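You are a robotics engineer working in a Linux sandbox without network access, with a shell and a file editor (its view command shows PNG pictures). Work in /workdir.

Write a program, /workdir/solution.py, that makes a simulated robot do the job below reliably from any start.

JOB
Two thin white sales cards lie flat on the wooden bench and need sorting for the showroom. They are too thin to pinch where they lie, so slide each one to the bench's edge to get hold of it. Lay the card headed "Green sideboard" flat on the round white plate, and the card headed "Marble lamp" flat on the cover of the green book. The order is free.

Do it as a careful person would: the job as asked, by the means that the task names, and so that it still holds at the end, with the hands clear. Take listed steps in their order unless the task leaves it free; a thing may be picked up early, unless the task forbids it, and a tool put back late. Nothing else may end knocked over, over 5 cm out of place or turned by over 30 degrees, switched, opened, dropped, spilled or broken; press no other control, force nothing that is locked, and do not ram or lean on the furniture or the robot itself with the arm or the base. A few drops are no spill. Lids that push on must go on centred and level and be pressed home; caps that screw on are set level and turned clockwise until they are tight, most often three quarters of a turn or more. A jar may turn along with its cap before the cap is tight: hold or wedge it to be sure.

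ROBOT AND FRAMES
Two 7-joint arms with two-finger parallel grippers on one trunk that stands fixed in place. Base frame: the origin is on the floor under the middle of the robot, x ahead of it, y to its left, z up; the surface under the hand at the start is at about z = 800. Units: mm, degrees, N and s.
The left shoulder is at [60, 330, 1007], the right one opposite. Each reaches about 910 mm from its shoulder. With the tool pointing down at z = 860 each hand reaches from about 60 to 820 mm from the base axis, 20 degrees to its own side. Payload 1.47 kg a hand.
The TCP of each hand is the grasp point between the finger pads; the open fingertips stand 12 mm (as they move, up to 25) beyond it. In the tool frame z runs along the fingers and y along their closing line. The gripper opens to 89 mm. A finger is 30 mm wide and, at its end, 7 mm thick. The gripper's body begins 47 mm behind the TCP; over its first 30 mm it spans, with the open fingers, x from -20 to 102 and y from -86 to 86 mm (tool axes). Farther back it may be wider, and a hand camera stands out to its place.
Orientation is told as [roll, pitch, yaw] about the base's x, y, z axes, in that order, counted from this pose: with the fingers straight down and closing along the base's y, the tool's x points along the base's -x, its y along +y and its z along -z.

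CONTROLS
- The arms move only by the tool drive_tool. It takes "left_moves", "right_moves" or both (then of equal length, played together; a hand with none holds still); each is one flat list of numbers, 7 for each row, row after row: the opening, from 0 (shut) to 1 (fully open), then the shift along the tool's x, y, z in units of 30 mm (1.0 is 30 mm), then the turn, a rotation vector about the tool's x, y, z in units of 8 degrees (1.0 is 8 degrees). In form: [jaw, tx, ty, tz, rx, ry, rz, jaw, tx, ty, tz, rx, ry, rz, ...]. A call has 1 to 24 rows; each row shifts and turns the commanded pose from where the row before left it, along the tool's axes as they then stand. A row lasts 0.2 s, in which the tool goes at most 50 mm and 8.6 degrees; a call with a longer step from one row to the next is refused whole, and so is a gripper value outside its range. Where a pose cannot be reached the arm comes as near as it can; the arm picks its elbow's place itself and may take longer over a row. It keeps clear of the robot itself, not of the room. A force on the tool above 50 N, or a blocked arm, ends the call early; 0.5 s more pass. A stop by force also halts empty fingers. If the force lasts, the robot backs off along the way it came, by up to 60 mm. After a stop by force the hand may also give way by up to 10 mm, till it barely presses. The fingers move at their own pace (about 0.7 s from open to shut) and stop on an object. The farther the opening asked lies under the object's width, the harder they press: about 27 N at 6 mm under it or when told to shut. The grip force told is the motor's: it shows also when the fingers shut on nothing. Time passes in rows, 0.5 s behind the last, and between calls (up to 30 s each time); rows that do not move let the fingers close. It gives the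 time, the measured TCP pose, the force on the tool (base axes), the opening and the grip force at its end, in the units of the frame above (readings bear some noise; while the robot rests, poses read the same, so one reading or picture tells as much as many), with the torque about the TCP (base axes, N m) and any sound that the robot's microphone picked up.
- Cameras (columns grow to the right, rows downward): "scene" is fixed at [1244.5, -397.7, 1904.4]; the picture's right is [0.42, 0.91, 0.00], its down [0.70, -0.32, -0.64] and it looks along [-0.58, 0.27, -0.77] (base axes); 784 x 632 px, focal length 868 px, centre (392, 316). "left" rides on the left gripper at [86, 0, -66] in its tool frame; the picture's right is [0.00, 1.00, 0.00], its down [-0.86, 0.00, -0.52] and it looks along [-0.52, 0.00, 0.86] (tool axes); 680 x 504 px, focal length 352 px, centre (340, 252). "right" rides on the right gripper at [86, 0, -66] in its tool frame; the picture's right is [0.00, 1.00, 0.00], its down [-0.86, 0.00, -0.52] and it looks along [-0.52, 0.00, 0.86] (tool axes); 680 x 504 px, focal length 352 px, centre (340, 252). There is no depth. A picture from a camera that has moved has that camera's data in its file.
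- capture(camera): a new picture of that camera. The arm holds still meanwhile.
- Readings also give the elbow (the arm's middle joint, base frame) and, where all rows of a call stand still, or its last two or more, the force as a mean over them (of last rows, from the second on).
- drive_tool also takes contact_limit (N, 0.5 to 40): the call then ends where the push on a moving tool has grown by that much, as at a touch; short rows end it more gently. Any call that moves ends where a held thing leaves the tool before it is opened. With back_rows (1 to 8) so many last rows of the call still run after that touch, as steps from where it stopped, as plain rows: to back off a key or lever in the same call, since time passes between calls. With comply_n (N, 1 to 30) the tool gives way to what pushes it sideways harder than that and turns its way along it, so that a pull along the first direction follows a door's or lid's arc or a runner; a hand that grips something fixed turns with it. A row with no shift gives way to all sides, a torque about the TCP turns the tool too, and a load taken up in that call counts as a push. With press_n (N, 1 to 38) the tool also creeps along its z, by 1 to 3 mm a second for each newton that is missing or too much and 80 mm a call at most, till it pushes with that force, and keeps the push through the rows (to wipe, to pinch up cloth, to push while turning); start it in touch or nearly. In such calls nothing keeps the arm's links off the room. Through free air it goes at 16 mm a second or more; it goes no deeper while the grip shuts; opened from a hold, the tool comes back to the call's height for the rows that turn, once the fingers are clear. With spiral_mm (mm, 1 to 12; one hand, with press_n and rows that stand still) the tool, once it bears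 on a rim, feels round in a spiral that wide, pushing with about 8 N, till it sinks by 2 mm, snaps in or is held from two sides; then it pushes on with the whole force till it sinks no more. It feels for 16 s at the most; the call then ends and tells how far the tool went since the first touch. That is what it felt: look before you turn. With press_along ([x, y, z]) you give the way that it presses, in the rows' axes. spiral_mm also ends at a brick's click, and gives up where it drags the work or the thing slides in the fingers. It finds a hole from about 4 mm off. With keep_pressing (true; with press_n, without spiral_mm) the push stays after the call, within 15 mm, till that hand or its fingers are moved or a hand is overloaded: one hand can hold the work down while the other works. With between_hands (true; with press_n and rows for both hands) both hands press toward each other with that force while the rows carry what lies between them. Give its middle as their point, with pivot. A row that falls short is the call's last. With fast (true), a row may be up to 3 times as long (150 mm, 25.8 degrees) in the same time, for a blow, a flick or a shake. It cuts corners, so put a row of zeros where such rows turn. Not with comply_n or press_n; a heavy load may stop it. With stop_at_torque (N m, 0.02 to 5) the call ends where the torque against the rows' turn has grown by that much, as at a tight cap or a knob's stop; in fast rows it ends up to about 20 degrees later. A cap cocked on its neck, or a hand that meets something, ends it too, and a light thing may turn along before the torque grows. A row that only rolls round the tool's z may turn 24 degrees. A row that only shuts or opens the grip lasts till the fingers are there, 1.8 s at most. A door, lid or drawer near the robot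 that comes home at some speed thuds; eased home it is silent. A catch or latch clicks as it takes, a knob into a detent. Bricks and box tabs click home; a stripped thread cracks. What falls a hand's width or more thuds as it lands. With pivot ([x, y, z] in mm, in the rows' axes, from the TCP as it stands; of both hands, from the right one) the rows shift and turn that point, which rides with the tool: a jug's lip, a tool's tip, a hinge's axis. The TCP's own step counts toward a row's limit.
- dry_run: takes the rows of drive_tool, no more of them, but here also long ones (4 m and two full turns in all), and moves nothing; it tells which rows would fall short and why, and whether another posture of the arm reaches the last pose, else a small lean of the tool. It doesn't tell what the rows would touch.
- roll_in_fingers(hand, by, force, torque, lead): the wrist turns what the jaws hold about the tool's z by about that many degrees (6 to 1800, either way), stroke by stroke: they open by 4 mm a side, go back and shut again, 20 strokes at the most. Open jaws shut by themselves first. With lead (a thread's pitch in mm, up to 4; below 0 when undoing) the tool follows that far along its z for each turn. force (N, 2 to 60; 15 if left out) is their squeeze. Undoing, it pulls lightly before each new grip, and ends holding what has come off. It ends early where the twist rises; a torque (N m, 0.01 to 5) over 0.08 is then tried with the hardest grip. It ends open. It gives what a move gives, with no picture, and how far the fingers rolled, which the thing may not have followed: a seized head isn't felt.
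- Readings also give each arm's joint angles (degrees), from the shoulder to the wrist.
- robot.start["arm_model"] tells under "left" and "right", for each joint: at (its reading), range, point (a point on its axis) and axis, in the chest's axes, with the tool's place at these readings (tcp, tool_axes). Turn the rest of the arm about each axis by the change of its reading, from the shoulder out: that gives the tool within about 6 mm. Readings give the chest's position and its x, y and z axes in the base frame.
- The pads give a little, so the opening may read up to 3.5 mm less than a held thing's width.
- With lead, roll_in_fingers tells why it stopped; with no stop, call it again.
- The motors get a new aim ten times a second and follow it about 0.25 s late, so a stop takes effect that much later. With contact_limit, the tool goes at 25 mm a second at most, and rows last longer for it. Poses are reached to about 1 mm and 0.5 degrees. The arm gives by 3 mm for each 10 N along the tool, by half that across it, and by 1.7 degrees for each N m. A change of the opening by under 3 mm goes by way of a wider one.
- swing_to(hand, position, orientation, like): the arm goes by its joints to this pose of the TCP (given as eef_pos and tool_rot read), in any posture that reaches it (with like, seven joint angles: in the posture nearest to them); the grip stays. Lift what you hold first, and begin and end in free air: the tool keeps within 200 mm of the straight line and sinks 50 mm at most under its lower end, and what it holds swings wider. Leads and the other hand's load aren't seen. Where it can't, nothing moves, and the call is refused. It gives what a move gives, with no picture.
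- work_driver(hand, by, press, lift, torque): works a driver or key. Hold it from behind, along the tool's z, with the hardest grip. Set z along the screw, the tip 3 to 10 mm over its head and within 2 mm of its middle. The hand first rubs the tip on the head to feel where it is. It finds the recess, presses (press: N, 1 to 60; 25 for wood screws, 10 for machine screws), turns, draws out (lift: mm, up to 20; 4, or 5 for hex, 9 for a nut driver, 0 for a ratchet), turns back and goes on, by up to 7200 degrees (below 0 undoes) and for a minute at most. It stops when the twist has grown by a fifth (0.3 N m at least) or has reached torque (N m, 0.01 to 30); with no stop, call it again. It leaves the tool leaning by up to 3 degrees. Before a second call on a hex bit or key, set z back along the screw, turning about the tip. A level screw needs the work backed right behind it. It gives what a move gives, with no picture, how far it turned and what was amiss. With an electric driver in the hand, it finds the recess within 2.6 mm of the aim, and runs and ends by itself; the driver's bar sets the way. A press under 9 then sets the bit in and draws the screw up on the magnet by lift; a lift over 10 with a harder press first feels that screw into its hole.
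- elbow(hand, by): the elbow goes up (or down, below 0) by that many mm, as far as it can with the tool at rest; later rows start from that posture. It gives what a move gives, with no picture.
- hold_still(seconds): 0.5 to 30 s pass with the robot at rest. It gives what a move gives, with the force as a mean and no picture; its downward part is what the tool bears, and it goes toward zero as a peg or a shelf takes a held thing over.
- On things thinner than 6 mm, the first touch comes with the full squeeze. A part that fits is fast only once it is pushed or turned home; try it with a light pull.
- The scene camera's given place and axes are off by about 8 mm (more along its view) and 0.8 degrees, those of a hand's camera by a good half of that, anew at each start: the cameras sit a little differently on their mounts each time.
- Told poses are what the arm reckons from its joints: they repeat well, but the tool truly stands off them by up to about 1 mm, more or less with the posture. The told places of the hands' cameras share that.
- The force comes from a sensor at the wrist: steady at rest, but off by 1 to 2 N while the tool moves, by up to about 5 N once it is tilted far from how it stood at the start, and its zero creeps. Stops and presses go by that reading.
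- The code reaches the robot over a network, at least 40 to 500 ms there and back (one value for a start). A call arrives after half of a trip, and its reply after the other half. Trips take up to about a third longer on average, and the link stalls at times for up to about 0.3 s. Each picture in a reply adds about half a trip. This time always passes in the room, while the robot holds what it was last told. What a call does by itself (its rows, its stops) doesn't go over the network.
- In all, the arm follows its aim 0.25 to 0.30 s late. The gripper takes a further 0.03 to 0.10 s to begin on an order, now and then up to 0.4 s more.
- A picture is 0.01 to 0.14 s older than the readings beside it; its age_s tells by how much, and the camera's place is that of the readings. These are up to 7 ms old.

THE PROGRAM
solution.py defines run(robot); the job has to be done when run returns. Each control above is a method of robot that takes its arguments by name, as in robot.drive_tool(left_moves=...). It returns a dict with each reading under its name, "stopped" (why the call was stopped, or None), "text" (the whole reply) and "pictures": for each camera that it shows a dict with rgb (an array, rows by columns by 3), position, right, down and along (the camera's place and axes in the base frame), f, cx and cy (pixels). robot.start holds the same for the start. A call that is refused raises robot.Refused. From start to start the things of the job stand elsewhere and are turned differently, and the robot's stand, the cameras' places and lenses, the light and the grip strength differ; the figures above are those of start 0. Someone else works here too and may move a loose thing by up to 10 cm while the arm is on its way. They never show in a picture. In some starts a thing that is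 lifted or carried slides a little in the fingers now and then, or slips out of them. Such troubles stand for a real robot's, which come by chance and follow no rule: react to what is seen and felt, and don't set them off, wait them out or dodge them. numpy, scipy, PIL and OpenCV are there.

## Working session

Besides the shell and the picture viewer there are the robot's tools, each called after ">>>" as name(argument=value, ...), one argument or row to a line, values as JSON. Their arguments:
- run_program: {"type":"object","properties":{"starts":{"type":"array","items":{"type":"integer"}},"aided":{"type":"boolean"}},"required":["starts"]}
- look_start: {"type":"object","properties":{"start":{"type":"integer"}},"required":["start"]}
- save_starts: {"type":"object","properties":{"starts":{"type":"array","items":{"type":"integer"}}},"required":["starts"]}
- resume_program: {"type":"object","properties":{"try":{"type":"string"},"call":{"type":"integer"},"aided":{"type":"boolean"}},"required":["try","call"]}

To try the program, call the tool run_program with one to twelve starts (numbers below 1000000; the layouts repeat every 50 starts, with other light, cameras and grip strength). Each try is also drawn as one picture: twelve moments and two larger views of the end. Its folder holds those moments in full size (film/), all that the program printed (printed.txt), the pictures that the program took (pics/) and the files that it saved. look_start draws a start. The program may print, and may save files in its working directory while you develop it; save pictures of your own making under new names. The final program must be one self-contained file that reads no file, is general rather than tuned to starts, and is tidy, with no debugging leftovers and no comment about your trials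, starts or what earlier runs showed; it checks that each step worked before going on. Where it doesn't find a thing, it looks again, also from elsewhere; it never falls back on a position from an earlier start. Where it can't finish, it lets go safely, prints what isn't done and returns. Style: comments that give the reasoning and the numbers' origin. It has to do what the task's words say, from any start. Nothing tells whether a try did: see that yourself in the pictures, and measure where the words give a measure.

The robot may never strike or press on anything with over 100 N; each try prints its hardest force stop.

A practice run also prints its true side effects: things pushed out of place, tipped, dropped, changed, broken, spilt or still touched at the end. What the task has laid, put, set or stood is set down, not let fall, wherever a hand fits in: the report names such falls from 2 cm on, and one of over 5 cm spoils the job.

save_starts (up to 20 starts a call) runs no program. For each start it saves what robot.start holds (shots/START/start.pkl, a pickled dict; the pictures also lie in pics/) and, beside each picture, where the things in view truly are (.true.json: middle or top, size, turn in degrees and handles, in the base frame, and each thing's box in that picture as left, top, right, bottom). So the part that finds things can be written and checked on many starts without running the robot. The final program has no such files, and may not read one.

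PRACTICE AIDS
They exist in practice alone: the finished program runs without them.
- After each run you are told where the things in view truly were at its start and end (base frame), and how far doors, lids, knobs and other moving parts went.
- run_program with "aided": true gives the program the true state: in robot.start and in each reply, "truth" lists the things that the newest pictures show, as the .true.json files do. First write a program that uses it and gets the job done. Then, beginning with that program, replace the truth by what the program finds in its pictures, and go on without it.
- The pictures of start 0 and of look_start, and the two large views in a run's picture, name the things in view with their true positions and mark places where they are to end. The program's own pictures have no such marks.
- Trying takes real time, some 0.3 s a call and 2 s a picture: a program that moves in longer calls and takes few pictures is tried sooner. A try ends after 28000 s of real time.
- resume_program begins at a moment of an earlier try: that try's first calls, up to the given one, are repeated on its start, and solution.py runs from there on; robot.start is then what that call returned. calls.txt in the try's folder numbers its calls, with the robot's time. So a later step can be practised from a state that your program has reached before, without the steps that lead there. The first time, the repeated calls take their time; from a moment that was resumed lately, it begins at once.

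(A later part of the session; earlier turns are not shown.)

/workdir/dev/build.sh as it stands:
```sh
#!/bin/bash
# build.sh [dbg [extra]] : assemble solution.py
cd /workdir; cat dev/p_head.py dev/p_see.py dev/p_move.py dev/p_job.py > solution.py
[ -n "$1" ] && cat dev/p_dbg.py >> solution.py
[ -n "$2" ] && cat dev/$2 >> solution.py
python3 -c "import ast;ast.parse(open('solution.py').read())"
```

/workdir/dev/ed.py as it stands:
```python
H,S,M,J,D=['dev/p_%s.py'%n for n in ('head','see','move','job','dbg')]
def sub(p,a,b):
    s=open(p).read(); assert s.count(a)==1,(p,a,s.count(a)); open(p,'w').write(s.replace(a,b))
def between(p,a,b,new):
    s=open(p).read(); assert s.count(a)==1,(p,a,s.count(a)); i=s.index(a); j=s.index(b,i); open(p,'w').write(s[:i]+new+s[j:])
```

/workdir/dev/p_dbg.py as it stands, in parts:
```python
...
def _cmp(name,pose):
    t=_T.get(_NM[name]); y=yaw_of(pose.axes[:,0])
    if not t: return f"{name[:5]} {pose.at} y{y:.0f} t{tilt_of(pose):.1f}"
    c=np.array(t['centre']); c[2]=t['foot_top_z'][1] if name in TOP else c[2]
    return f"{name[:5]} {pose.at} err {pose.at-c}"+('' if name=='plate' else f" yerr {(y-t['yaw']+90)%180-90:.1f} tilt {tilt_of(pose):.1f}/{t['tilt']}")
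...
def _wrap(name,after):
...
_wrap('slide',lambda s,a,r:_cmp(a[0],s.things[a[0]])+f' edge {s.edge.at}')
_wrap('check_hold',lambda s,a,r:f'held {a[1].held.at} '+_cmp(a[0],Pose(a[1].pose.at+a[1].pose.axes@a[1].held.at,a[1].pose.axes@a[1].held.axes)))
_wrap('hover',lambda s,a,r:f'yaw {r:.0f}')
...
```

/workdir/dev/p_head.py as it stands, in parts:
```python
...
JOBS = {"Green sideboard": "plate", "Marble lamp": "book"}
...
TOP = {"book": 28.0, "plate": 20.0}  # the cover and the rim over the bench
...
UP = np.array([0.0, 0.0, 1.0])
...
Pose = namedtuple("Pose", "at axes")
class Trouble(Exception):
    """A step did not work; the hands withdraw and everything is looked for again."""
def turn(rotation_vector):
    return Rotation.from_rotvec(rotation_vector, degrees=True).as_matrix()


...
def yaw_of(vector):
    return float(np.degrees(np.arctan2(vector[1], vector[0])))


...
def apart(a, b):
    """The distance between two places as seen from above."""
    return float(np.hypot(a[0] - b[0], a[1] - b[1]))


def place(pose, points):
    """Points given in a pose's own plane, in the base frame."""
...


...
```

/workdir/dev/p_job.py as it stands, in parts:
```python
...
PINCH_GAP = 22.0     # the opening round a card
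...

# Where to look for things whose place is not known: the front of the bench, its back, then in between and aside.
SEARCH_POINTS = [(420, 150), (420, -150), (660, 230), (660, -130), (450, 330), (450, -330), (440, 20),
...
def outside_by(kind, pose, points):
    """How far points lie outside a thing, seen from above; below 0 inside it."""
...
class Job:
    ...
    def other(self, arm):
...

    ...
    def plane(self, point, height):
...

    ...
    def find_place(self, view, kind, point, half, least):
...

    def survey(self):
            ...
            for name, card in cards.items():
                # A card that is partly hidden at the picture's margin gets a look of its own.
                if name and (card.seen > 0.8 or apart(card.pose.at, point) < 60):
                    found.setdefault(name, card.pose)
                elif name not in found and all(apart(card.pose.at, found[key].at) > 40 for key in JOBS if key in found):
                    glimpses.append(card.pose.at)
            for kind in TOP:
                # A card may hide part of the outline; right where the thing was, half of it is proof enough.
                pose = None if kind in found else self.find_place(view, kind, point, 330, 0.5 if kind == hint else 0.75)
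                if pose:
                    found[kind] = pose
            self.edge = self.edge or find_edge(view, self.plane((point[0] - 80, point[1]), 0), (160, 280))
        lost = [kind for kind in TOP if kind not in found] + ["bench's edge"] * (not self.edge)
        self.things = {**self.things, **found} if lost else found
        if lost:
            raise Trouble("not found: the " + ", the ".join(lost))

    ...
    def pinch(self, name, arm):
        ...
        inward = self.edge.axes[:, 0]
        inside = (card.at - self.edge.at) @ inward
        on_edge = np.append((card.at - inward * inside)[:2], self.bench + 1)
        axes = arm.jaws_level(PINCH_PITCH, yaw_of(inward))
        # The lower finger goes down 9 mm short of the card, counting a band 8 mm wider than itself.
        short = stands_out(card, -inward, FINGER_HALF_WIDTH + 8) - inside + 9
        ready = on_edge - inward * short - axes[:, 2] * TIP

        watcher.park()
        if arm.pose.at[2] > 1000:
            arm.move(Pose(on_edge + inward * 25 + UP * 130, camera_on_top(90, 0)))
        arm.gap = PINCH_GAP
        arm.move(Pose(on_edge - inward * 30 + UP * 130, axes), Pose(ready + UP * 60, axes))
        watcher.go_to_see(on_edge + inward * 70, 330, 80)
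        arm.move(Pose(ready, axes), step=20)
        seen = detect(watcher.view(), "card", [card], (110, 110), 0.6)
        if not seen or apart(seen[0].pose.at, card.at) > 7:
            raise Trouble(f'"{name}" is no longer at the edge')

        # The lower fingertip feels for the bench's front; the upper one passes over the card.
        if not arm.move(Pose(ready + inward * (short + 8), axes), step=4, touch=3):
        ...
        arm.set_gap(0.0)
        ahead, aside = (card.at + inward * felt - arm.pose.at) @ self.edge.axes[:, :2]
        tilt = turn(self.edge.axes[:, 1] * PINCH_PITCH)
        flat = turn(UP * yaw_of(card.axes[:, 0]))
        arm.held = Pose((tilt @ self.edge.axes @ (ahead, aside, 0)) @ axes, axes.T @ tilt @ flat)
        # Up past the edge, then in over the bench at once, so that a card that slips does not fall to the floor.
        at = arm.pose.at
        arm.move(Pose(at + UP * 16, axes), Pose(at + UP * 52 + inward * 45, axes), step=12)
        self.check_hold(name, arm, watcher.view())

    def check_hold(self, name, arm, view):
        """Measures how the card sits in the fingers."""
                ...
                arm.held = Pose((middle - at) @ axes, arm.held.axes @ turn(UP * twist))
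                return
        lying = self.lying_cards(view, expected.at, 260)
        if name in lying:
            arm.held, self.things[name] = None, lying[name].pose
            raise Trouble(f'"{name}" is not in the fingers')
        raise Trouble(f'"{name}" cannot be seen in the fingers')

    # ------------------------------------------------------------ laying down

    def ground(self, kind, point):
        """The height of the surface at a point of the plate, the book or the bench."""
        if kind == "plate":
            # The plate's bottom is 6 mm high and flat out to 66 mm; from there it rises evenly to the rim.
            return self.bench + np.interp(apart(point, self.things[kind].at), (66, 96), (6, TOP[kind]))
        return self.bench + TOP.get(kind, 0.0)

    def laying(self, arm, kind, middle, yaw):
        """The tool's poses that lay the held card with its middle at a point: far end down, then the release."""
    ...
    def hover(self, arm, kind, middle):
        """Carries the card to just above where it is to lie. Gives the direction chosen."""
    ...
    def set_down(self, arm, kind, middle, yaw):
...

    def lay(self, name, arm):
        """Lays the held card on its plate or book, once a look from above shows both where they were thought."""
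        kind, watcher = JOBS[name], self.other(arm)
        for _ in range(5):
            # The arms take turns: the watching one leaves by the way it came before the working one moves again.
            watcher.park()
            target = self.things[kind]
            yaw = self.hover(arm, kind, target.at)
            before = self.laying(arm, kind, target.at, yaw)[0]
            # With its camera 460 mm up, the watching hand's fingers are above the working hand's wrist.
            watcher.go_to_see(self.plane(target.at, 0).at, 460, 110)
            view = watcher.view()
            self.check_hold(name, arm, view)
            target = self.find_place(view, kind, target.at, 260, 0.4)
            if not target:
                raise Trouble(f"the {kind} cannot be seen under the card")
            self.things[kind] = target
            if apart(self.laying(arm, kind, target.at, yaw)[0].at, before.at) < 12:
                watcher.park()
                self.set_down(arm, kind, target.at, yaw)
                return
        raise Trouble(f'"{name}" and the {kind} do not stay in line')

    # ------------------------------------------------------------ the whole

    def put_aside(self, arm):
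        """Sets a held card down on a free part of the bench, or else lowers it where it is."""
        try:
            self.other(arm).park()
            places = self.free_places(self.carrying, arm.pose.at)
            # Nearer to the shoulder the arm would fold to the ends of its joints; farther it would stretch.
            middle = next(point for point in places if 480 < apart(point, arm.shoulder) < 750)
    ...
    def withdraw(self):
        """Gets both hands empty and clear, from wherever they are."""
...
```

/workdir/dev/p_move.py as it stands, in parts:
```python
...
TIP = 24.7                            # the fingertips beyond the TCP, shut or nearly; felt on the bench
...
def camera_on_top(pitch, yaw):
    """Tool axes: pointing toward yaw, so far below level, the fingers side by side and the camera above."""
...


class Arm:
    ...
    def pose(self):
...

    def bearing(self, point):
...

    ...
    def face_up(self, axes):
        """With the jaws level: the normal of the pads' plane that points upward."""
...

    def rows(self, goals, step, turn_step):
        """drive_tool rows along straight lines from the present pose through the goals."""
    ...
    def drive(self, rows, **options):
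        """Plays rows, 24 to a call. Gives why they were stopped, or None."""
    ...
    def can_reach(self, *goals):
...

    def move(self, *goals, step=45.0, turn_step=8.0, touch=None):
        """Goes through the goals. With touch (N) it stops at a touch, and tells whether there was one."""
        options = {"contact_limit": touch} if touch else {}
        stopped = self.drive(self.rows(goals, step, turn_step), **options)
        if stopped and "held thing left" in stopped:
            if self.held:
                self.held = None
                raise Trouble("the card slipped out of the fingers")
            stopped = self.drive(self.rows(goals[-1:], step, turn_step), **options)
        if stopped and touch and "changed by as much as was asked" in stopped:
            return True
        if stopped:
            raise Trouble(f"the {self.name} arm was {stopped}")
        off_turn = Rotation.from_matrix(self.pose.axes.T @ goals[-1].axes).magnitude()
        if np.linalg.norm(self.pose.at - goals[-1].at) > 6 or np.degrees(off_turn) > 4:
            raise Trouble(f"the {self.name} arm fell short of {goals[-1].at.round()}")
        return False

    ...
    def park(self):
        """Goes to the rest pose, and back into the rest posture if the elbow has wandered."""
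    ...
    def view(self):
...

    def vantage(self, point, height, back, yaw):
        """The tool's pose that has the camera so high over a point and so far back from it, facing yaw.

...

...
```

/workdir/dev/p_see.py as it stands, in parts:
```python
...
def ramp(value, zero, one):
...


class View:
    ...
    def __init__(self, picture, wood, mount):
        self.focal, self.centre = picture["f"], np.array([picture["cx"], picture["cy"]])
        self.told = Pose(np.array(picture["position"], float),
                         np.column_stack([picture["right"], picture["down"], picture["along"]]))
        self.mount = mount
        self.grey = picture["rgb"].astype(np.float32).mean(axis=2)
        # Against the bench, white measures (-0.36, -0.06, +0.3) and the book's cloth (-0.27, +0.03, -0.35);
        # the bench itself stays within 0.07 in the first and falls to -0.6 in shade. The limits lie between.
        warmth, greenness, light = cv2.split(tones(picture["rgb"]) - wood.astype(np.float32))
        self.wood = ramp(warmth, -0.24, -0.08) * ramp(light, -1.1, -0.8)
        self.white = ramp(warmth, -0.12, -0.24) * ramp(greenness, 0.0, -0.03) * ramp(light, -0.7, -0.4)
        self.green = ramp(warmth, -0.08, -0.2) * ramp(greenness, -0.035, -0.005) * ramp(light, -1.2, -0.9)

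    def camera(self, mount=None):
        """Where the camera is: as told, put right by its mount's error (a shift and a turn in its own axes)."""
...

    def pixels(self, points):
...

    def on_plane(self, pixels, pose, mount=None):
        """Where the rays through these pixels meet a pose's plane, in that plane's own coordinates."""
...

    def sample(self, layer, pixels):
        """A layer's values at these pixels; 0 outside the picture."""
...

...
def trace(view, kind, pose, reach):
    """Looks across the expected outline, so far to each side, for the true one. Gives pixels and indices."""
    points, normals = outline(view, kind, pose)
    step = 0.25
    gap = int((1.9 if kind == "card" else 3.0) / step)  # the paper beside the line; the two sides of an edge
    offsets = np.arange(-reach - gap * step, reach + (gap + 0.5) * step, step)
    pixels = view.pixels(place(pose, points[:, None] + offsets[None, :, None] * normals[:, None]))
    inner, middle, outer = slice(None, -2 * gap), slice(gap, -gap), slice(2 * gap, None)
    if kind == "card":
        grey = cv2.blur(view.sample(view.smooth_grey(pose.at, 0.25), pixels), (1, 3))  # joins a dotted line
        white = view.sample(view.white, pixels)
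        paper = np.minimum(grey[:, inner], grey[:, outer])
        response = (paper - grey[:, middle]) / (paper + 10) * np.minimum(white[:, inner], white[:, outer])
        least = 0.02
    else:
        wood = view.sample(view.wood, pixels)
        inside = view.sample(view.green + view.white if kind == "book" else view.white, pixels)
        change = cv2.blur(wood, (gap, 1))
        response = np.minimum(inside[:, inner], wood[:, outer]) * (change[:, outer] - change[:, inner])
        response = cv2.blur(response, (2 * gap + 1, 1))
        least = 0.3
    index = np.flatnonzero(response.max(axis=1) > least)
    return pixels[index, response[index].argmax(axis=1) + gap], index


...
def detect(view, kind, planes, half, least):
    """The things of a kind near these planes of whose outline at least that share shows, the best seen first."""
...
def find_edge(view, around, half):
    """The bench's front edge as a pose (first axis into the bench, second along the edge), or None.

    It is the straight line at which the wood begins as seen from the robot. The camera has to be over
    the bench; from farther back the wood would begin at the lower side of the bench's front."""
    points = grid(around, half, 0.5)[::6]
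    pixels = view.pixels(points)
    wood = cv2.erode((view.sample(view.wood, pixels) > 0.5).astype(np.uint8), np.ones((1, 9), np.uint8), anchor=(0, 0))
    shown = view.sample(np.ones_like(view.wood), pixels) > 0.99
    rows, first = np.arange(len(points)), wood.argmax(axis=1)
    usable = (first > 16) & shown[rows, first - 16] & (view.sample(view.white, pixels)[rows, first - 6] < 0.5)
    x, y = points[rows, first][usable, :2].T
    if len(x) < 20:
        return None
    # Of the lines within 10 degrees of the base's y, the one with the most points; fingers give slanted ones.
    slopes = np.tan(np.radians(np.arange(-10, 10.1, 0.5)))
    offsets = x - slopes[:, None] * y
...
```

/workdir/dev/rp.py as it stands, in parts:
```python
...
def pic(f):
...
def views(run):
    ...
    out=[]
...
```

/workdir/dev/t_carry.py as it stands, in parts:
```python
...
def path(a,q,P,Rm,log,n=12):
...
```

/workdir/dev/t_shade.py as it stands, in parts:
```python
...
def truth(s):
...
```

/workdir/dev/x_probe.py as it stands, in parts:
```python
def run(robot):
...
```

View /workdir/dev/a.jpg

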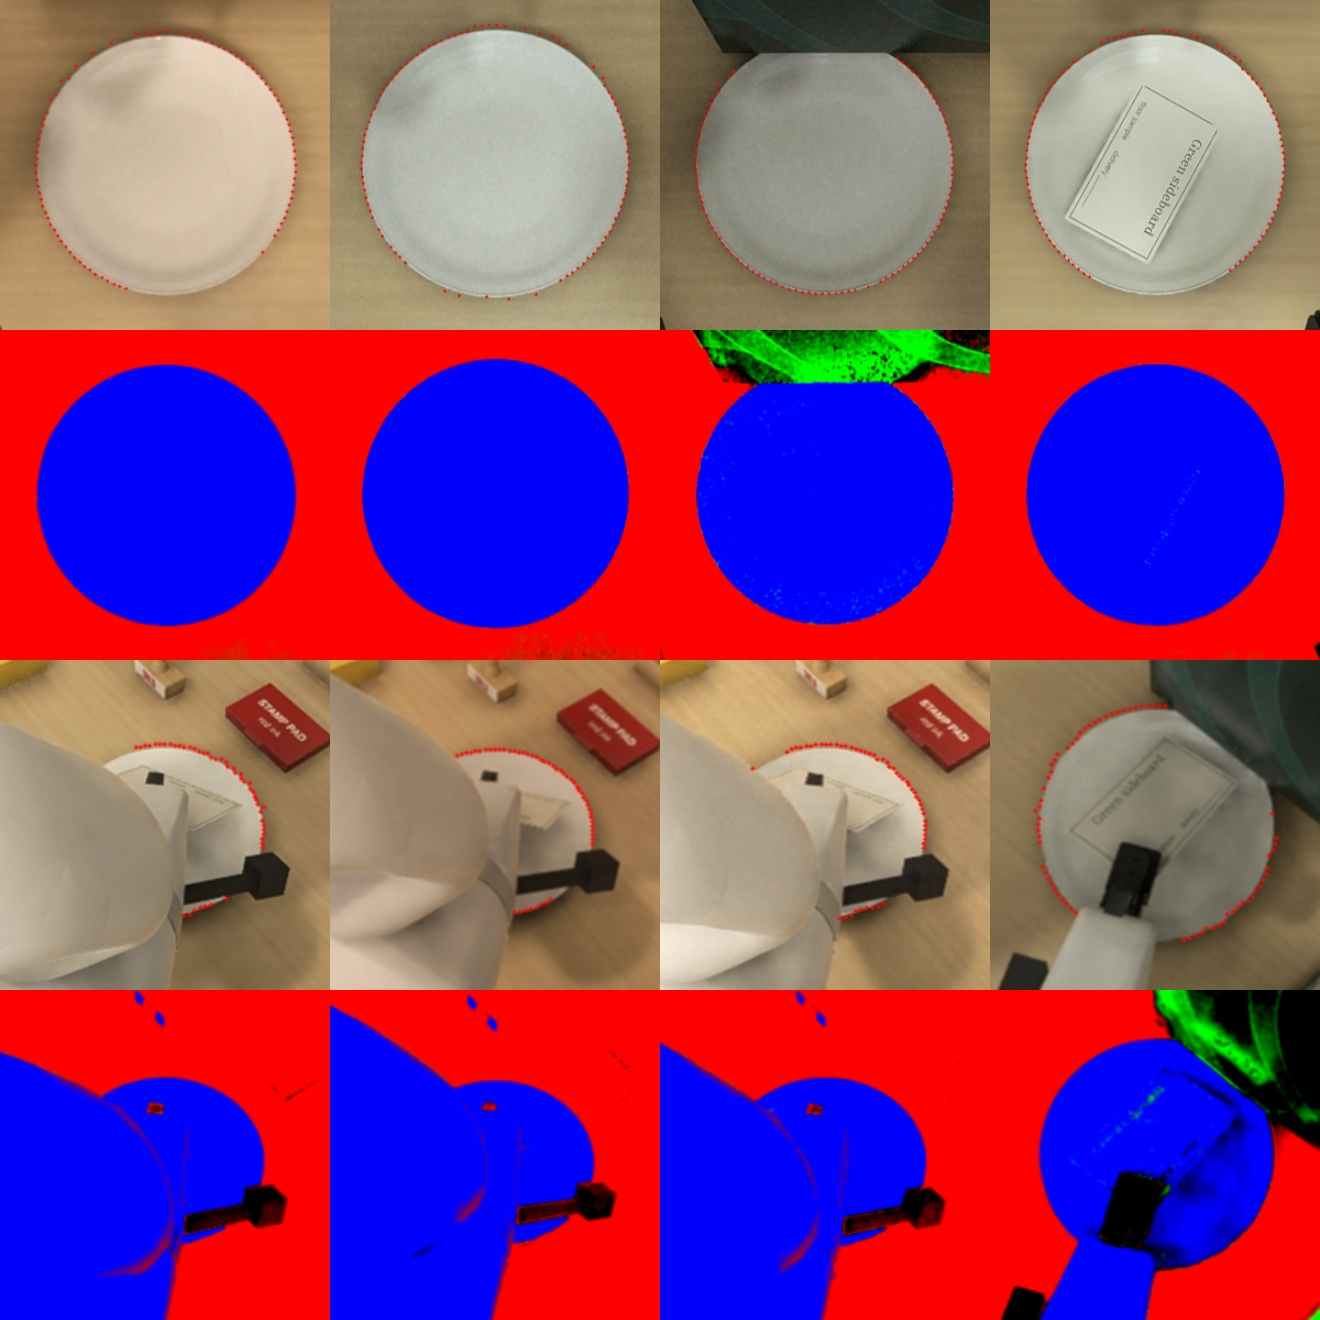

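```bash
cd /workdir; python3 - <<'E'
exec(open('dev/ed.py').read())
sub(S,"response = cv2.blur(response, (2 * gap + 1, 1))","response = cv2.blur(response, (2 * gap + 1, 1), borderType=cv2.BORDER_CONSTANT)")
E
python3 dev/t_shade.py
```

```text
book low 95
   (-1.1, -0.8) seen pct [0.77, 0.8, 1.0, 1.0] err [0.9, 1.7, 4.3, 6.2]
   (-1.7, -1.3) seen pct [0.77, 0.9, 1.0, 1.0] err [1.0, 1.7, 4.3, 6.2]
   (-2.4, -2.0) seen pct [0.77, 0.9, 1.0, 1.0] err [1.0, 1.7, 4.3, 6.2]
book high 24
   (-1.1, -0.8) seen pct [0.6, 0.71, 0.8, 0.88] err [1.5, 2.7, 3.5, 3.6]
   (-1.7, -1.3) seen pct [0.8, 0.81, 0.85, 0.88] err [1.6, 2.7, 3.5, 3.6]
   (-2.4, -2.0) seen pct [0.8, 0.81, 0.85, 0.88] err [1.6, 2.7, 3.5, 3.6]
plate low 95
   (-1.1, -0.8) seen pct [0.77, 0.79, 1.0, 1.0] err [1.0, 2.2, 6.9, 7.2]
   (-1.7, -1.3) seen pct [0.82, 0.82, 1.0, 1.0] err [1.0, 2.1, 6.9, 7.2]
   (-2.4, -2.0) seen pct [0.82, 0.82, 1.0, 1.0] err [1.0, 2.1, 6.9, 7.2]
plate high 27
   (-1.1, -0.8) seen pct [0.38, 0.39, 0.64, 0.85] err [1.2, 2.1, 2.9, 3.1]
   (-1.7, -1.3) seen pct [0.46, 0.46, 0.75, 0.87] err [1.4, 2.1, 2.5, 2.6]
   (-2.4, -2.0) seen pct [0.46, 0.48, 0.77, 0.87] err [1.4, 2.4, 3.2, 3.5]
```

```bash
cd /workdir; python3 - <<'E'
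exec(open('dev/ed.py').read())
sub(S,'''        self.wood = ramp(warmth, -0.24, -0.08) * ramp(light, -1.1, -0.8)
''','''        # Right beside a thing the shade gets as deep as -1.3; that dark, the robot's black stand may pass for wood.
        self.wood = ramp(warmth, -0.24, -0.08) * ramp(light, -1.7, -1.3)
        self.lit_wood = self.wood * ramp(light, -1.1, -0.8)
''')
sub(S,'''    wood = cv2.erode((view.sample(view.wood, pixels) > 0.5).astype(np.uint8), np.ones((1, 9), np.uint8), anchor=(0, 0))
''','''    wood = (view.sample(view.lit_wood, pixels) > 0.5).astype(np.uint8)
    wood = cv2.erode(wood, np.ones((1, 9), np.uint8), anchor=(0, 0))
''')
E
cat > dev/t_false.py <<'E'
exec(open('dev/t_shade.py').read().split("VAR=")[0])
def one(run):
    s=int(run.split('start')[1]); T=truth(s); out=[]
    try: vs=views(run)
    except Exception as e: return []
    for v in vs[:45]:
        cam=v.camera()
        if not 1100<cam.at[2]<1160: continue
        p=cam.at+[40,0,0]
        for kind in TOP:
            c=np.array([*T[kind]['centre'][:2],800+TOP[kind]])
            f=detect(v,kind,[Pose(np.array([p[0],p[1],c[2]]),np.eye(3))],(330,330),0.1)
            if f: out.append((run,v.n,kind,f[0].seen,apart(f[0].pose.at,c),apart(p,c)))
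    return out
if __name__=='__main__':
    runs=[r for r in sorted(glob.glob('runs/0*')) if os.path.exists(r+'/log.pkl') and r[5:8] in ('011','012','018','040')]
    with Pool(2) as p: R=sum(p.map(one,runs),[])
    for kind in TOP:
        print(kind)
        for r in sorted([r for r in R if r[2]==kind and r[4]>12],key=lambda r:-r[3])[:8]: print('   false',r[0],r[1],np.round(r[3:],2).tolist())
        for lo,hi in((0.3,0.5),(0.5,0.6),(0.6,0.7),(0.7,0.8),(0.8,1.1)):
            e=[r[4] for r in R if r[2]==kind and lo<=r[3]<hi]; print('  ',lo,len(e),np.round(np.percentile(e,[50,90,100]),1) if e else '')
E
time python3 dev/t_false.py
```

```text
book
   false runs/012_start4 49 [0.67, 13.66, 258.36]
   false runs/012_start4 45 [0.6, 16.59, 238.98]
   false runs/012_start4 131 [0.57, 15.17, 245.47]
   false runs/040_start67 158 [0.47, 34.94, 229.88]
   false runs/012_start4 179 [0.46, 19.98, 283.3]
   false runs/040_start67 163 [0.46, 34.99, 229.98]
   false runs/018_start8 46 [0.46, 42.94, 252.16]
   false runs/018_start8 42 [0.45, 48.84, 244.86]
   0.3 58 [421.1 488.1 567.8]
   0.5 2 [15.9 16.4 16.6]
   0.6 7 [ 4.8 12.4 13.7]
   0.7 5 [2.4 3.3 3.8]
   0.8 123 [ 1.3  6.  11.5]
plate
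   false runs/018_start12 44 [0.29, 372.51, 336.79]
   false runs/018_start12 7 [0.28, 366.15, 314.46]
   false runs/018_start12 23 [0.28, 367.96, 318.35]
   false runs/040_start62 44 [0.28, 377.02, 341.87]
   false runs/018_start12 33 [0.26, 379.65, 421.83]
   false runs/040_start62 33 [0.26, 378.52, 428.67]
   false runs/018_start12 11 [0.24, 385.33, 549.31]
   false runs/040_start62 7 [0.24, 383.19, 314.62]
   0.3 12 [2.9 8.  9.3]
   0.5 21 [3.7 7.  9.9]
   0.6 6 [4.1 8.  8.6]
   0.7 5 [3.9 4.1 4.2]
   0.8 113 [1.3 5.8 9.6]
real	2m17.:00s
user	4m6.682s
sys	0m4.914s
```

```bash
cd /workdir; python3 - <<'E'
exec(open('dev/ed.py').read())
sub(J,'''self.find_place(view, kind, point, 330, 0.5 if kind == hint else 0.75)''','''self.find_place(view, kind, point, 330, 0.5 if kind == hint else 0.7)''')
sub(J,'''        watcher.park()
        if arm.pose.at[2] > 1000:
            arm.move(Pose(on_edge + inward * 25 + UP * 130, camera_on_top(90, 0)))
        arm.gap = PINCH_GAP
''','''        # Dragging may have taken the elbow far round; the pinch needs it where the rest posture puts it.
        self.withdraw()
        arm.move(Pose(on_edge + inward * 25 + UP * 130, camera_on_top(90, 0)))
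        arm.gap = PINCH_GAP
''')
between(J,'''        self.check_hold(name, arm, watcher.view())

    def check_hold''','''    # ------------------------------------------------------------ laying down''','''        self.measure_hold(arm, watcher.view())

    def measure_hold(self, arm, view):
        """Measures how the card sits in the fingers. Tells whether this picture showed it."""
        at, axes = arm.pose
        expected = Pose(at + axes @ arm.held.at, axes @ arm.held.axes)
        normal = arm.face_up(axes)
        for card in detect(view, "card", [expected], (130, 130), 0.5):
            in_plane = abs((card.pose.at - at) @ normal) < 9 and card.pose.axes[:, 2] @ normal > np.cos(np.radians(7))
            if in_plane and outside_by("card", card.pose, at + axes[:, 2] * (TIP - 5)) < 0:
                # It lies in the pads' plane; only its place and turn within that plane are taken from the picture.
                middle = place(expected, view.on_plane(view.pixels(card.pose.at)[None], expected)[0])
                twist = yaw_of(card.pose.axes[:, 0] @ expected.axes)
                arm.held = Pose((middle - at) @ axes, arm.held.axes @ turn(UP * twist))
                return True
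        return False

''')
between(J,'''    def lay(self, name, arm):''','''    # ------------------------------------------------------------ the whole''','''    def watch(self, arm, kind):
        """With the other hand's camera, measures the hovering card and the plate or book under it.

        What stays hidden from every side has not left its place under the hand, so its last measure stands."""
        watcher, point = self.other(arm), self.plane(self.things[kind].at, 0).at
        card_seen, target = False, None
        for height, back, swing in WATCHING:
            goal = watcher.vantage(point, height, back, watcher.bearing(point) + swing * arm.side)
            if watcher.can_reach(goal):
                watcher.move(goal)
                view = watcher.view()
                watcher.park()  # by the way it came, before the working arm moves across that way
                arm.check_hold()
                card_seen = self.measure_hold(arm, view) or card_seen
                target = self.find_place(view, kind, point, 260, 0.4) or target
                if card_seen and target:
                    break
        self.things[kind] = target or self.things[kind]

    def lay(self, name, arm):
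        """Lays the held card on its plate or book, once a look from above shows both where they were thought."""
        kind = JOBS[name]
        self.other(arm).park()
        for _ in range(5):
            yaw = self.hover(arm, kind, self.things[kind].at)
            planned = self.laying(arm, kind, self.things[kind].at, yaw)[0]
            self.watch(arm, kind)
            if apart(self.laying(arm, kind, self.things[kind].at, yaw)[0].at, planned.at) < 12:
                self.set_down(arm, kind, self.things[kind].at, yaw)
                return
        raise Trouble(f'"{name}" and the {kind} do not stay in line')

''')
sub(J,'''# Where to look for things whose place''','''# From where one hand watches the other lay a card: the camera's height, its distance back from the place, and
# its swing toward the bench's back, which takes the arm past the other's forearm. The steepest view comes first;
# the second is in reach over a plate far out to the side as well.
WATCHING = [(460, 110, 15), (460, 230, 15), (380, 230, 30), (500, 170, 0)]

# Where to look for things whose place''')
between(M,'''    def move(self, *goals''','''        if stopped and touch and''','''    def check_hold(self):
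        """On a card the shut fingers read 0.3 to 0.5 mm; on nothing they read 0."""
        if self.held and self.readings[self.name + "_width"] < 0.15:
            self.held = None
            raise Trouble("the card slipped out of the fingers")

    def move(self, *goals, step=45.0, turn_step=8.0, touch=None):
        """Goes through the goals. With touch (N) it stops at a touch, and tells whether there was one."""
        options = {"contact_limit": touch} if touch else {}
        stopped = self.drive(self.rows(goals, step, turn_step), **options)
        self.check_hold()
        if stopped and "held thing left" in stopped and not self.held:
            # Not this hand's concern: it was the other's card, or one that has just been let go.
            stopped = self.drive(self.rows(goals[-1:], step, turn_step), **options)
''')
sub(D,"_wrap('check_hold',lambda s,a,r:f'held {a[1].held.at} '+_cmp(a[0],Pose(a[1].pose.at+a[1].pose.axes@a[1].held.at,a[1].pose.axes@a[1].held.axes)))",
 "_wrap('measure_hold',lambda s,a,r:f'{r} held {a[0].held.at} '+_cmp(s.carrying,Pose(a[0].pose.at+a[0].pose.axes@a[0].held.at,a[0].pose.axes@a[0].held.axes)))\n_wrap('watch',lambda s,a,r:_cmp(a[1],s.things[a[1]]))")
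E
sed -n '/def check_hold/,/def lift/p' dev/p_move.py; grep -n "_hold" dev/p_job.py
```

```text
    def check_hold(self):
        """On a card the shut fingers read 0.3 to 0.5 mm; on nothing they read 0."""
        if self.held and self.readings[self.name + "_width"] < 0.15:
            self.held = None
            raise Trouble("the card slipped out of the fingers")

    def move(self, *goals, step=45.0, turn_step=8.0, touch=None):
        """Goes through the goals. With touch (N) it stops at a touch, and tells whether there was one."""
        options = {"contact_limit": touch} if touch else {}
        stopped = self.drive(self.rows(goals, step, turn_step), **options)
        self.check_hold()
        if stopped and "held thing left" in stopped and not self.held:
            # Not this hand's concern: it was the other's card, or one that has just been let go.
            stopped = self.drive(self.rows(goals[-1:], step, turn_step), **options)
        if stopped and touch and "changed by as much as was asked" in stopped:
            return True
        if stopped:
            raise Trouble(f"the {self.name} arm was {stopped}")
        off_turn = Rotation.from_matrix(self.pose.axes.T @ goals[-1].axes).magnitude()
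        if np.linalg.norm(self.pose.at - goals[-1].at) > 6 or np.degrees(off_turn) > 4:
            raise Trouble(f"the {self.name} arm fell short of {goals[-1].at.round()}")
        return False

    def lift(self, height):
377:        self.measure_hold(arm, watcher.view())
379:    def measure_hold(self, arm, view):
499:                arm.check_hold()
500:                card_seen = self.measure_hold(arm, view) or card_seen
```

```bash
cd /workdir; dev/build.sh dbg; n=$(grep -n "Marbl \[634.5" runs/040_start2/printed.txt | cut -d: -f1); sed -n "$((n-10)),$((n+8))p" runs/040_start2/printed.txt | cut -c1-220
```

```text
    [319] t=653.4 drive l [385.8, 115.3, 950.1] F=[0.6, 1.2, 0.3] w=21.9 q=[24, -29, 22, 157, -49, 35, 5] el=[-39, 352, 1287] 
    [320] t=655.1 drive l [386.3, 114.7, 961.6] F=[0.7, 0.9, 0.1] w=21.9 q=[25, -30, 21, 156, -47, 36, 2] el=[-43, 358, 1285] 
    [321] t=658.2 drive l [390.4, 379.7, 1150.0] F=[-0.1, 0.3, 0.3] w=88.7 q=[15, -45, -15, 129, -12, 75, 3] el=[-100, 387, 1251] 
    [322] t=659.8 swing l [390.1, 379.4, 1150.3] F=[0.1, 0.8, 0.4] w=88.7 q=[41, -52, -28, 127, -28, 82, 18] el=[-78, 480, 1224] 
> survey
    [324] t=663.5 drive l [420.3, 137.9, 1019.9] F=[-0.3, 1.0, 0.4] w=88.7 q=[44, -31, -8, 146, -32, 44, 55] el=[-12, 411, 1284] 
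    [326] t=668.5 drive l [390.1, 381.0, 1149.1] F=[-0.3, 0.9, 0.0] w=88.7 q=[40, -52, -28, 127, -28, 81, 18] el=[-79, 478, 1225] 
    [328] t=672.4 drive r [550.6, -36.2, 1021.4] F=[0.4, 0.9, -1.1] w=88.7 q=[50, 2, -15, 116, -26, 40, 53] el=[109, -293, 1298] 
    [330] t=678.0 drive r [391.1, -380.3, 1150.4] F=[0.3, 0.8, -0.9] w=88.7 q=[41, -52, -28, 127, -28, 82, 19] el=[-76, -481, 1225] 
    [332] t=680.2 drive l [529.5, 421.0, 1019.7] F=[-0.2, 0.8, 0.2] w=88.7 q=[50, -35, -57, 136, -40, 39, 17] el=[-1, 469, 1263] 
= survey Marbl [634.5 -55.  799.3] y25 t8.4 | Green [500.3 139.  800.5] y102 t2.2 | book [630.1 -34.4 823.7] y175 t0.0 | plate [610.4 420.6 820. ] y7 t0.0 | edge [269.7 100.3 799.9] -0.6
> set_right Marble lamp
> slide Marble lamp   4.0
    [334] t=684.1 drive l [389.0, 380.0, 1148.8] F=[0.0, 0.3, 0.3] w=88.7 q=[39, -52, -27, 128, -28, 81, 18] el=[-83, 477, 1223] 
    [336] t=687.5 drive r [579.9, -53.8, 925.3] F=[0.3, 0.8, -0.7] w=88.7 q=[54, 14, -25, 115, -10, 33, 38] el=[147, -247, 1279] 
Looking again: "Marble lamp" is not where it was
> withdraw
    [338] t=692.0 drive r [389.5, -378.1, 1149.0] F=[0.3, 0.7, -0.7] w=88.7 q=[41, -53, -28, 128, -28, 81, 19] el=[-78, -482, 1222] 
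> survey
```

>>> run_program(
  starts=[2,102,69,119,103,114],
)

```text
start 2: the program ran to its end; ended at 361 s after 178 calls; force stops 0; side effects: none; picture: runs/047_start2/film.png
truly, at the start (base frame, mm): sideboard sales card middle [347.0, 320.0, 800.0], turned 57.0 degrees; side plate middle [611.0, 421.0, 810.0], turned 112.0 degrees; lamp sales card middle [420.0, -110.0, 800.0], turned -115.0 degrees; dark linen book middle [630.0, -34.0, 814.0], turned 175.0 degrees; right cabinet door middle [806.0, -65.0, 1000.0], turned to 0.0 degrees (shut 0.0, open 100.0); left cabinet door middle [806.0, 165.0, 1000.0], turned to 0.0 degrees (shut 0.0, open 100.0); kitchen scale middle [665.0, -360.0, 809.0], turned -90.0 degrees; rubber stamp middle [740.0, 605.0, 839.0], turned -90.0 degrees; waxing sponge middle [595.0, 740.0, 816.0]; kitchen scale tare button middle [579.0, -415.0, 819.0], slid to -0.0 (shut 0.0, open 2.0); ink pad lid middle [799.0, 460.0, 814.0], turned to -0.0 degrees (shut 0.0, open 175.0); ink pad middle [800.0, 460.0, 806.0], turned -90.0 degrees
truly, at the end (base frame, mm): sideboard sales card middle [614.0, 416.0, 810.0], turned 107.0 degrees; side plate middle [611.0, 421.0, 810.0], turned 112.0 degrees; lamp sales card middle [627.0, -36.0, 828.0], turned -153.0 degrees; dark linen book middle [630.0, -34.0, 814.0], turned 175.0 degrees; kitchen scale tare button middle [579.0, -415.0, 819.0], slid to -0.0 (shut 0.0, open 2.0); glass candle holder middle [610.0, -540.0, 865.0], turned -90.0 degrees; kitchen scale middle [665.0, -360.0, 809.0], turned -90.0 degrees
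truly, parts that move: right cabinet door turns from 0 (shut) to 100 (open) degrees: 0 at the start, 0 to 0 on the way, 0 at the end; left cabinet door turns from 0 (shut) to 100 (open) degrees: 0 at the start, 0 to 0 on the way, 0 at the end; kitchen scale tare button slides from 0 (shut) to 2 (open) mm: -0 at the start, -0 to -0 on the way, -0 at the end; ink pad lid turns from 0 (shut) to 175 (open) degrees: -0 at the start, -0 to -0 on the way, -0 at the end
k [630.  -34.1 823.3] y175 t0.0 | edge [270.2 125.8 799.8] -0.7
> withdraw
    [178] t=361.3 drive r [389.8, -378.3, 1148.3] F=[-0.1, 0.7, -0.9] w=88.7 q=[42, -53, -28, 128, -29, 82, 20] el=[-77, -486, 1221] 
"Green sideboard" lies on the plate.
"Marble lamp" lies on the book.

start 102: the program ran to its end; ended at 302 s after 171 calls; force stops 0; side effects: none; picture: runs/047_start102/film.png
truly, at the start (base frame, mm): sideboard sales card middle [347.0, 320.0, 800.0], turned 57.0 degrees; side plate middle [611.0, 421.0, 810.0], turned 112.0 degrees; lamp sales card middle [420.0, -110.0, 800.0], turned -115.0 degrees; dark linen book middle [630.0, -34.0, 814.0], turned 175.0 degrees; right cabinet door middle [806.0, -65.0, 1000.0], turned to 0.0 degrees (shut 0.0, open 100.0); left cabinet door middle [806.0, 165.0, 1000.0], turned to 0.0 degrees (shut 0.0, open 100.0)
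truly, at the end (base frame, mm): sideboard sales card middle [616.0, 415.0, 810.0], turned 107.0 degrees; side plate middle [611.0, 421.0, 810.0], turned 112.0 degrees; lamp sales card middle [628.0, -38.0, 828.0], turned -153.0 degrees; dark linen book middle [630.0, -34.0, 814.0], turned 175.0 degrees; kitchen scale tare button middle [579.0, -415.0, 819.0], slid to -0.0 (shut 0.0, open 2.0); glass candle holder middle [610.0, -540.0, 865.0], turned -90.0 degrees; kitchen scale middle [665.0, -360.0, 809.0], turned -90.0 degrees
truly, parts that move: right cabinet door turns from 0 (shut) to 100 (open) degrees: 0 at the start, 0 to 0 on the way, 0 at the end; left cabinet door turns from 0 (shut) to 100 (open) degrees: 0 at the start, 0 to 0 on the way, 0 at the end; kitchen scale tare button slides from 0 (shut) to 2 (open) mm: -0 at the start, -0 to -0 on the way, -0 at the end; ink pad lid turns from 0 (shut) to 175 (open) degrees: -0 at the start, -0 to -0 on the way, -0 at the end
ok [629.8 -33.4 823.8] y175 t0.0 | edge [266.9 113.3 800. ] -0.1
> withdraw
    [171] t=301.6 drive r [390.3, -380.5, 1148.0] F=[0.6, 0.9, -0.1] w=88.7 q=[41, -53, -28, 128, -29, 81, 19] el=[-79, -484, 1221] 
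"Green sideboard" lies on the plate.
"Marble lamp" lies on the book.

start 69: the program ran to its end; ended at 351 s after 195 calls; force stops 0; side effects: none; picture: runs/047_start69/film.png
truly, at the start (base frame, mm): sideboard sales card middle [518.0, 350.0, 800.0], turned -21.0 degrees; side plate middle [712.0, 200.0, 810.0], turned -90.0 degrees; lamp sales card middle [428.0, 140.0, 800.0], turned 161.0 degrees; dark linen book middle [636.0, -80.0, 814.0], turned -98.0 degrees; right cabinet door middle [806.0, -65.0, 1000.0], turned to 0.0 degrees (shut 0.0, open 100.0)
truly, at the end (base frame, mm): sideboard sales card middle [713.0, 198.0, 811.0], turned 4.0 degrees; side plate middle [712.0, 200.0, 810.0], turned -90.0 degrees; lamp sales card middle [635.0, -84.0, 828.0], turned 169.0 degrees; dark linen book middle [636.0, -80.0, 814.0], turned -98.0 degrees; kitchen scale tare button middle [579.0, -415.0, 819.0], slid to -0.0 (shut 0.0, open 2.0); glass candle holder middle [610.0, -540.0, 865.0], turned -90.0 degrees; kitchen scale middle [665.0, -360.0, 809.0], turned -90.0 degrees
truly, parts that move: right cabinet door turns from 0 (shut) to 100 (open) degrees: 0 at the start, 0 to 0 on the way, 0 at the end; kitchen scale tare button slides from 0 (shut) to 2 (open) mm: -0 at the start, -0 to -0 on the way, -0 at the end; left cabinet door turns from 0 (shut) to 100 (open) degrees: 0 at the start, 0 to 0 on the way, 0 at the end; ink pad lid turns from 0 (shut) to 175 (open) degrees: -0 at the start, -0 to -0 on the way, -0 at the end
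 book [636.3 -80.3 826.1] y81 t0.0 | edge [272.4  95.1 802.1] 0.1
> withdraw
    [195] t=351.0 drive r [389.4, -380.0, 1149.2] F=[1.0, 0.6, 0.3] w=88.8 q=[42, -53, -28, 128, -30, 82, 20] el=[-77, -488, 1219] 
"Green sideboard" lies on the plate.
"Marble lamp" lies on the book.

start 119: the program ran to its end; ended at 429 s after 219 calls; force stops 0; side effects: none; picture: runs/047_start119/film.png
truly, at the start (base frame, mm): sideboard sales card middle [518.0, 350.0, 800.0], turned -21.0 degrees; side plate middle [712.0, 200.0, 810.0], turned -90.0 degrees; lamp sales card middle [428.0, 140.0, 800.0], turned 161.0 degrees; dark linen book middle [636.0, -80.0, 814.0], turned -98.0 degrees; right cabinet door middle [806.0, -65.0, 1000.0], turned to 0.0 degrees (shut 0.0, open 100.0); left cabinet door middle [806.0, 165.0, 1000.0], turned to 0.0 degrees (shut 0.0, open 100.0); kitchen scale middle [665.0, -360.0, 809.0], turned -90.0 degrees; kitchen scale tare button middle [579.0, -415.0, 819.0], slid to -0.0 (shut 0.0, open 2.0)
truly, at the end (base frame, mm): sideboard sales card middle [712.0, 199.0, 809.0], turned 3.0 degrees; side plate middle [712.0, 200.0, 810.0], turned -90.0 degrees; lamp sales card middle [636.0, -80.0, 828.0], turned 114.0 degrees; dark linen book middle [636.0, -80.0, 814.0], turned -98.0 degrees; kitchen scale tare button middle [579.0, -415.0, 819.0], slid to -0.0 (shut 0.0, open 2.0); glass candle holder middle [610.0, -540.0, 865.0], turned -90.0 degrees; kitchen scale middle [665.0, -360.0, 809.0], turned -90.0 degrees
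truly, parts that move: right cabinet door turns from 0 (shut) to 100 (open) degrees: 0 at the start, 0 to 0 on the way, 0 at the end; left cabinet door turns from 0 (shut) to 100 (open) degrees: 0 at the start, 0 to 0 on the way, 0 at the end; kitchen scale tare button slides from 0 (shut) to 2 (open) mm: -0 at the start, -0 to -0 on the way, -0 at the end; ink pad lid turns from 0 (shut) to 175 (open) degrees: -0 at the start, -0 to -0 on the way, -0 at the end
Green [711.1 199.1 809.3] y2 t2.1 | edge [269.2  98.9 800. ] -0.5
> withdraw
    [219] t=428.5 drive l [390.2, 380.7, 1150.9] F=[0.0, -0.4, -0.1] w=88.7 q=[42, -53, -28, 127, -29, 82, 20] el=[-75, 487, 1221] 
"Green sideboard" lies on the plate.
"Marble lamp" lies on the book.

start 103: the program ran to its end; ended at 281 s after 181 calls; force stops 0; side effects: none; picture: runs/047_start103/film.png
truly, at the start (base frame, mm): sideboard sales card middle [398.0, 193.0, 800.0], turned -116.0 degrees; side plate middle [631.0, 327.0, 810.0], turned -161.0 degrees; lamp sales card middle [416.0, -219.0, 800.0], turned -107.0 degrees; dark linen book middle [652.0, 53.0, 814.0], turned 110.0 degrees; kitchen scale tare button middle [629.0, -415.0, 819.0], slid to -0.0 (shut 0.0, open 2.0); kitchen scale middle [715.0, -360.0, 809.0], turned -90.0 degrees; right cabinet door middle [856.0, -65.0, 1000.0], turned to 0.0 degrees (shut 0.0, open 100.0)
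truly, at the end (base frame, mm): sideboard sales card middle [632.0, 323.0, 809.0], turned -79.0 degrees; side plate middle [631.0, 327.0, 810.0], turned -161.0 degrees; lamp sales card middle [650.0, 48.0, 828.0], turned -92.0 degrees; dark linen book middle [652.0, 53.0, 814.0], turned 110.0 degrees; kitchen scale tare button middle [629.0, -415.0, 819.0], slid to -0.0 (shut 0.0, open 2.0); glass candle holder middle [660.0, -540.0, 865.0], turned -90.0 degrees
truly, parts that move: kitchen scale tare button slides from 0 (shut) to 2 (open) mm: -0 at the start, -0 to -0 on the way, -0 at the end; right cabinet door turns from 0 (shut) to 100 (open) degrees: 0 at the start, 0 to 0 on the way, 0 at the end; left cabinet door turns from 0 (shut) to 100 (open) degrees: 0 at the start, 0 to 0 on the way, 0 at the end; ink pad lid turns from 0 (shut) to 175 (open) degrees: -0 at the start, -0 to -0 on the way, -0 at the end
late [632.  327.2 819.7] y1 t0.0 | edge [ 320.9 -174.5  800.4] 0.5
> withdraw
    [181] t=281.1 drive l [389.1, 381.3, 1150.3] F=[0.5, 0.0, -0.4] w=88.8 q=[33, -50, -25, 128, -24, 79, 14] el=[-90, 455, 1232] 
"Green sideboard" lies on the plate.
"Marble lamp" lies on the book.

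start 114: the program ran to its end; ended at 295 s after 170 calls; force stops 0; side effects: none; picture: runs/047_start114/film.png
truly, at the start (base frame, mm): sideboard sales card middle [477.0, 75.0, 800.0], turned -9.0 degrees; side plate middle [573.0, 301.0, 810.0], turned 14.0 degrees; lamp sales card middle [453.0, -200.0, 800.0], turned 98.0 degrees; dark linen book middle [595.0, -128.0, 814.0], turned 97.0 degrees; kitchen scale tare button middle [629.0, -415.0, 819.0], slid to -0.0 (shut 0.0, open 2.0); kitchen scale middle [715.0, -360.0, 809.0], turned -90.0 degrees; left cabinet door middle [856.0, 164.0, 1000.0], turned to 0.0 degrees (shut 0.0, open 100.0)
truly, at the end (base frame, mm): sideboard sales card middle [573.0, 300.0, 809.0], turned 25.0 degrees; side plate middle [573.0, 301.0, 810.0], turned 14.0 degrees; lamp sales card middle [595.0, -129.0, 828.0], turned 86.0 degrees; dark linen book middle [595.0, -128.0, 814.0], turned 97.0 degrees; kitchen scale tare button middle [629.0, -415.0, 819.0], slid to -0.0 (shut 0.0, open 2.0); glass candle holder middle [660.0, -540.0, 865.0], turned -90.0 degrees
truly, parts that move: kitchen scale tare button slides from 0 (shut) to 2 (open) mm: -0 at the start, -0 to -0 on the way, -0 at the end; left cabinet door turns from 0 (shut) to 100 (open) degrees: 0 at the start, 0 to 0 on the way, 0 at the end; right cabinet door turns from 0 (shut) to 100 (open) degrees: 0 at the start, 0 to 0 on the way, 0 at the end; ink pad lid turns from 0 (shut) to 175 (open) degrees: -0 at the start, -0 to -0 on the way, -0 at the end
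e [572.4 300.1 820.4] y-10 t0.0 | edge [ 317.2 -164.7  800.4] -0.2
> withdraw
    [170] t=295.1 drive l [389.7, 379.6, 1149.0] F=[-0.2, 0.0, 0.1] w=88.9 q=[40, -52, -27, 128, -28, 81, 18] el=[-80, 477, 1225] 
"Green sideboard" lies on the plate.
"Marble lamp" lies on the book.
```

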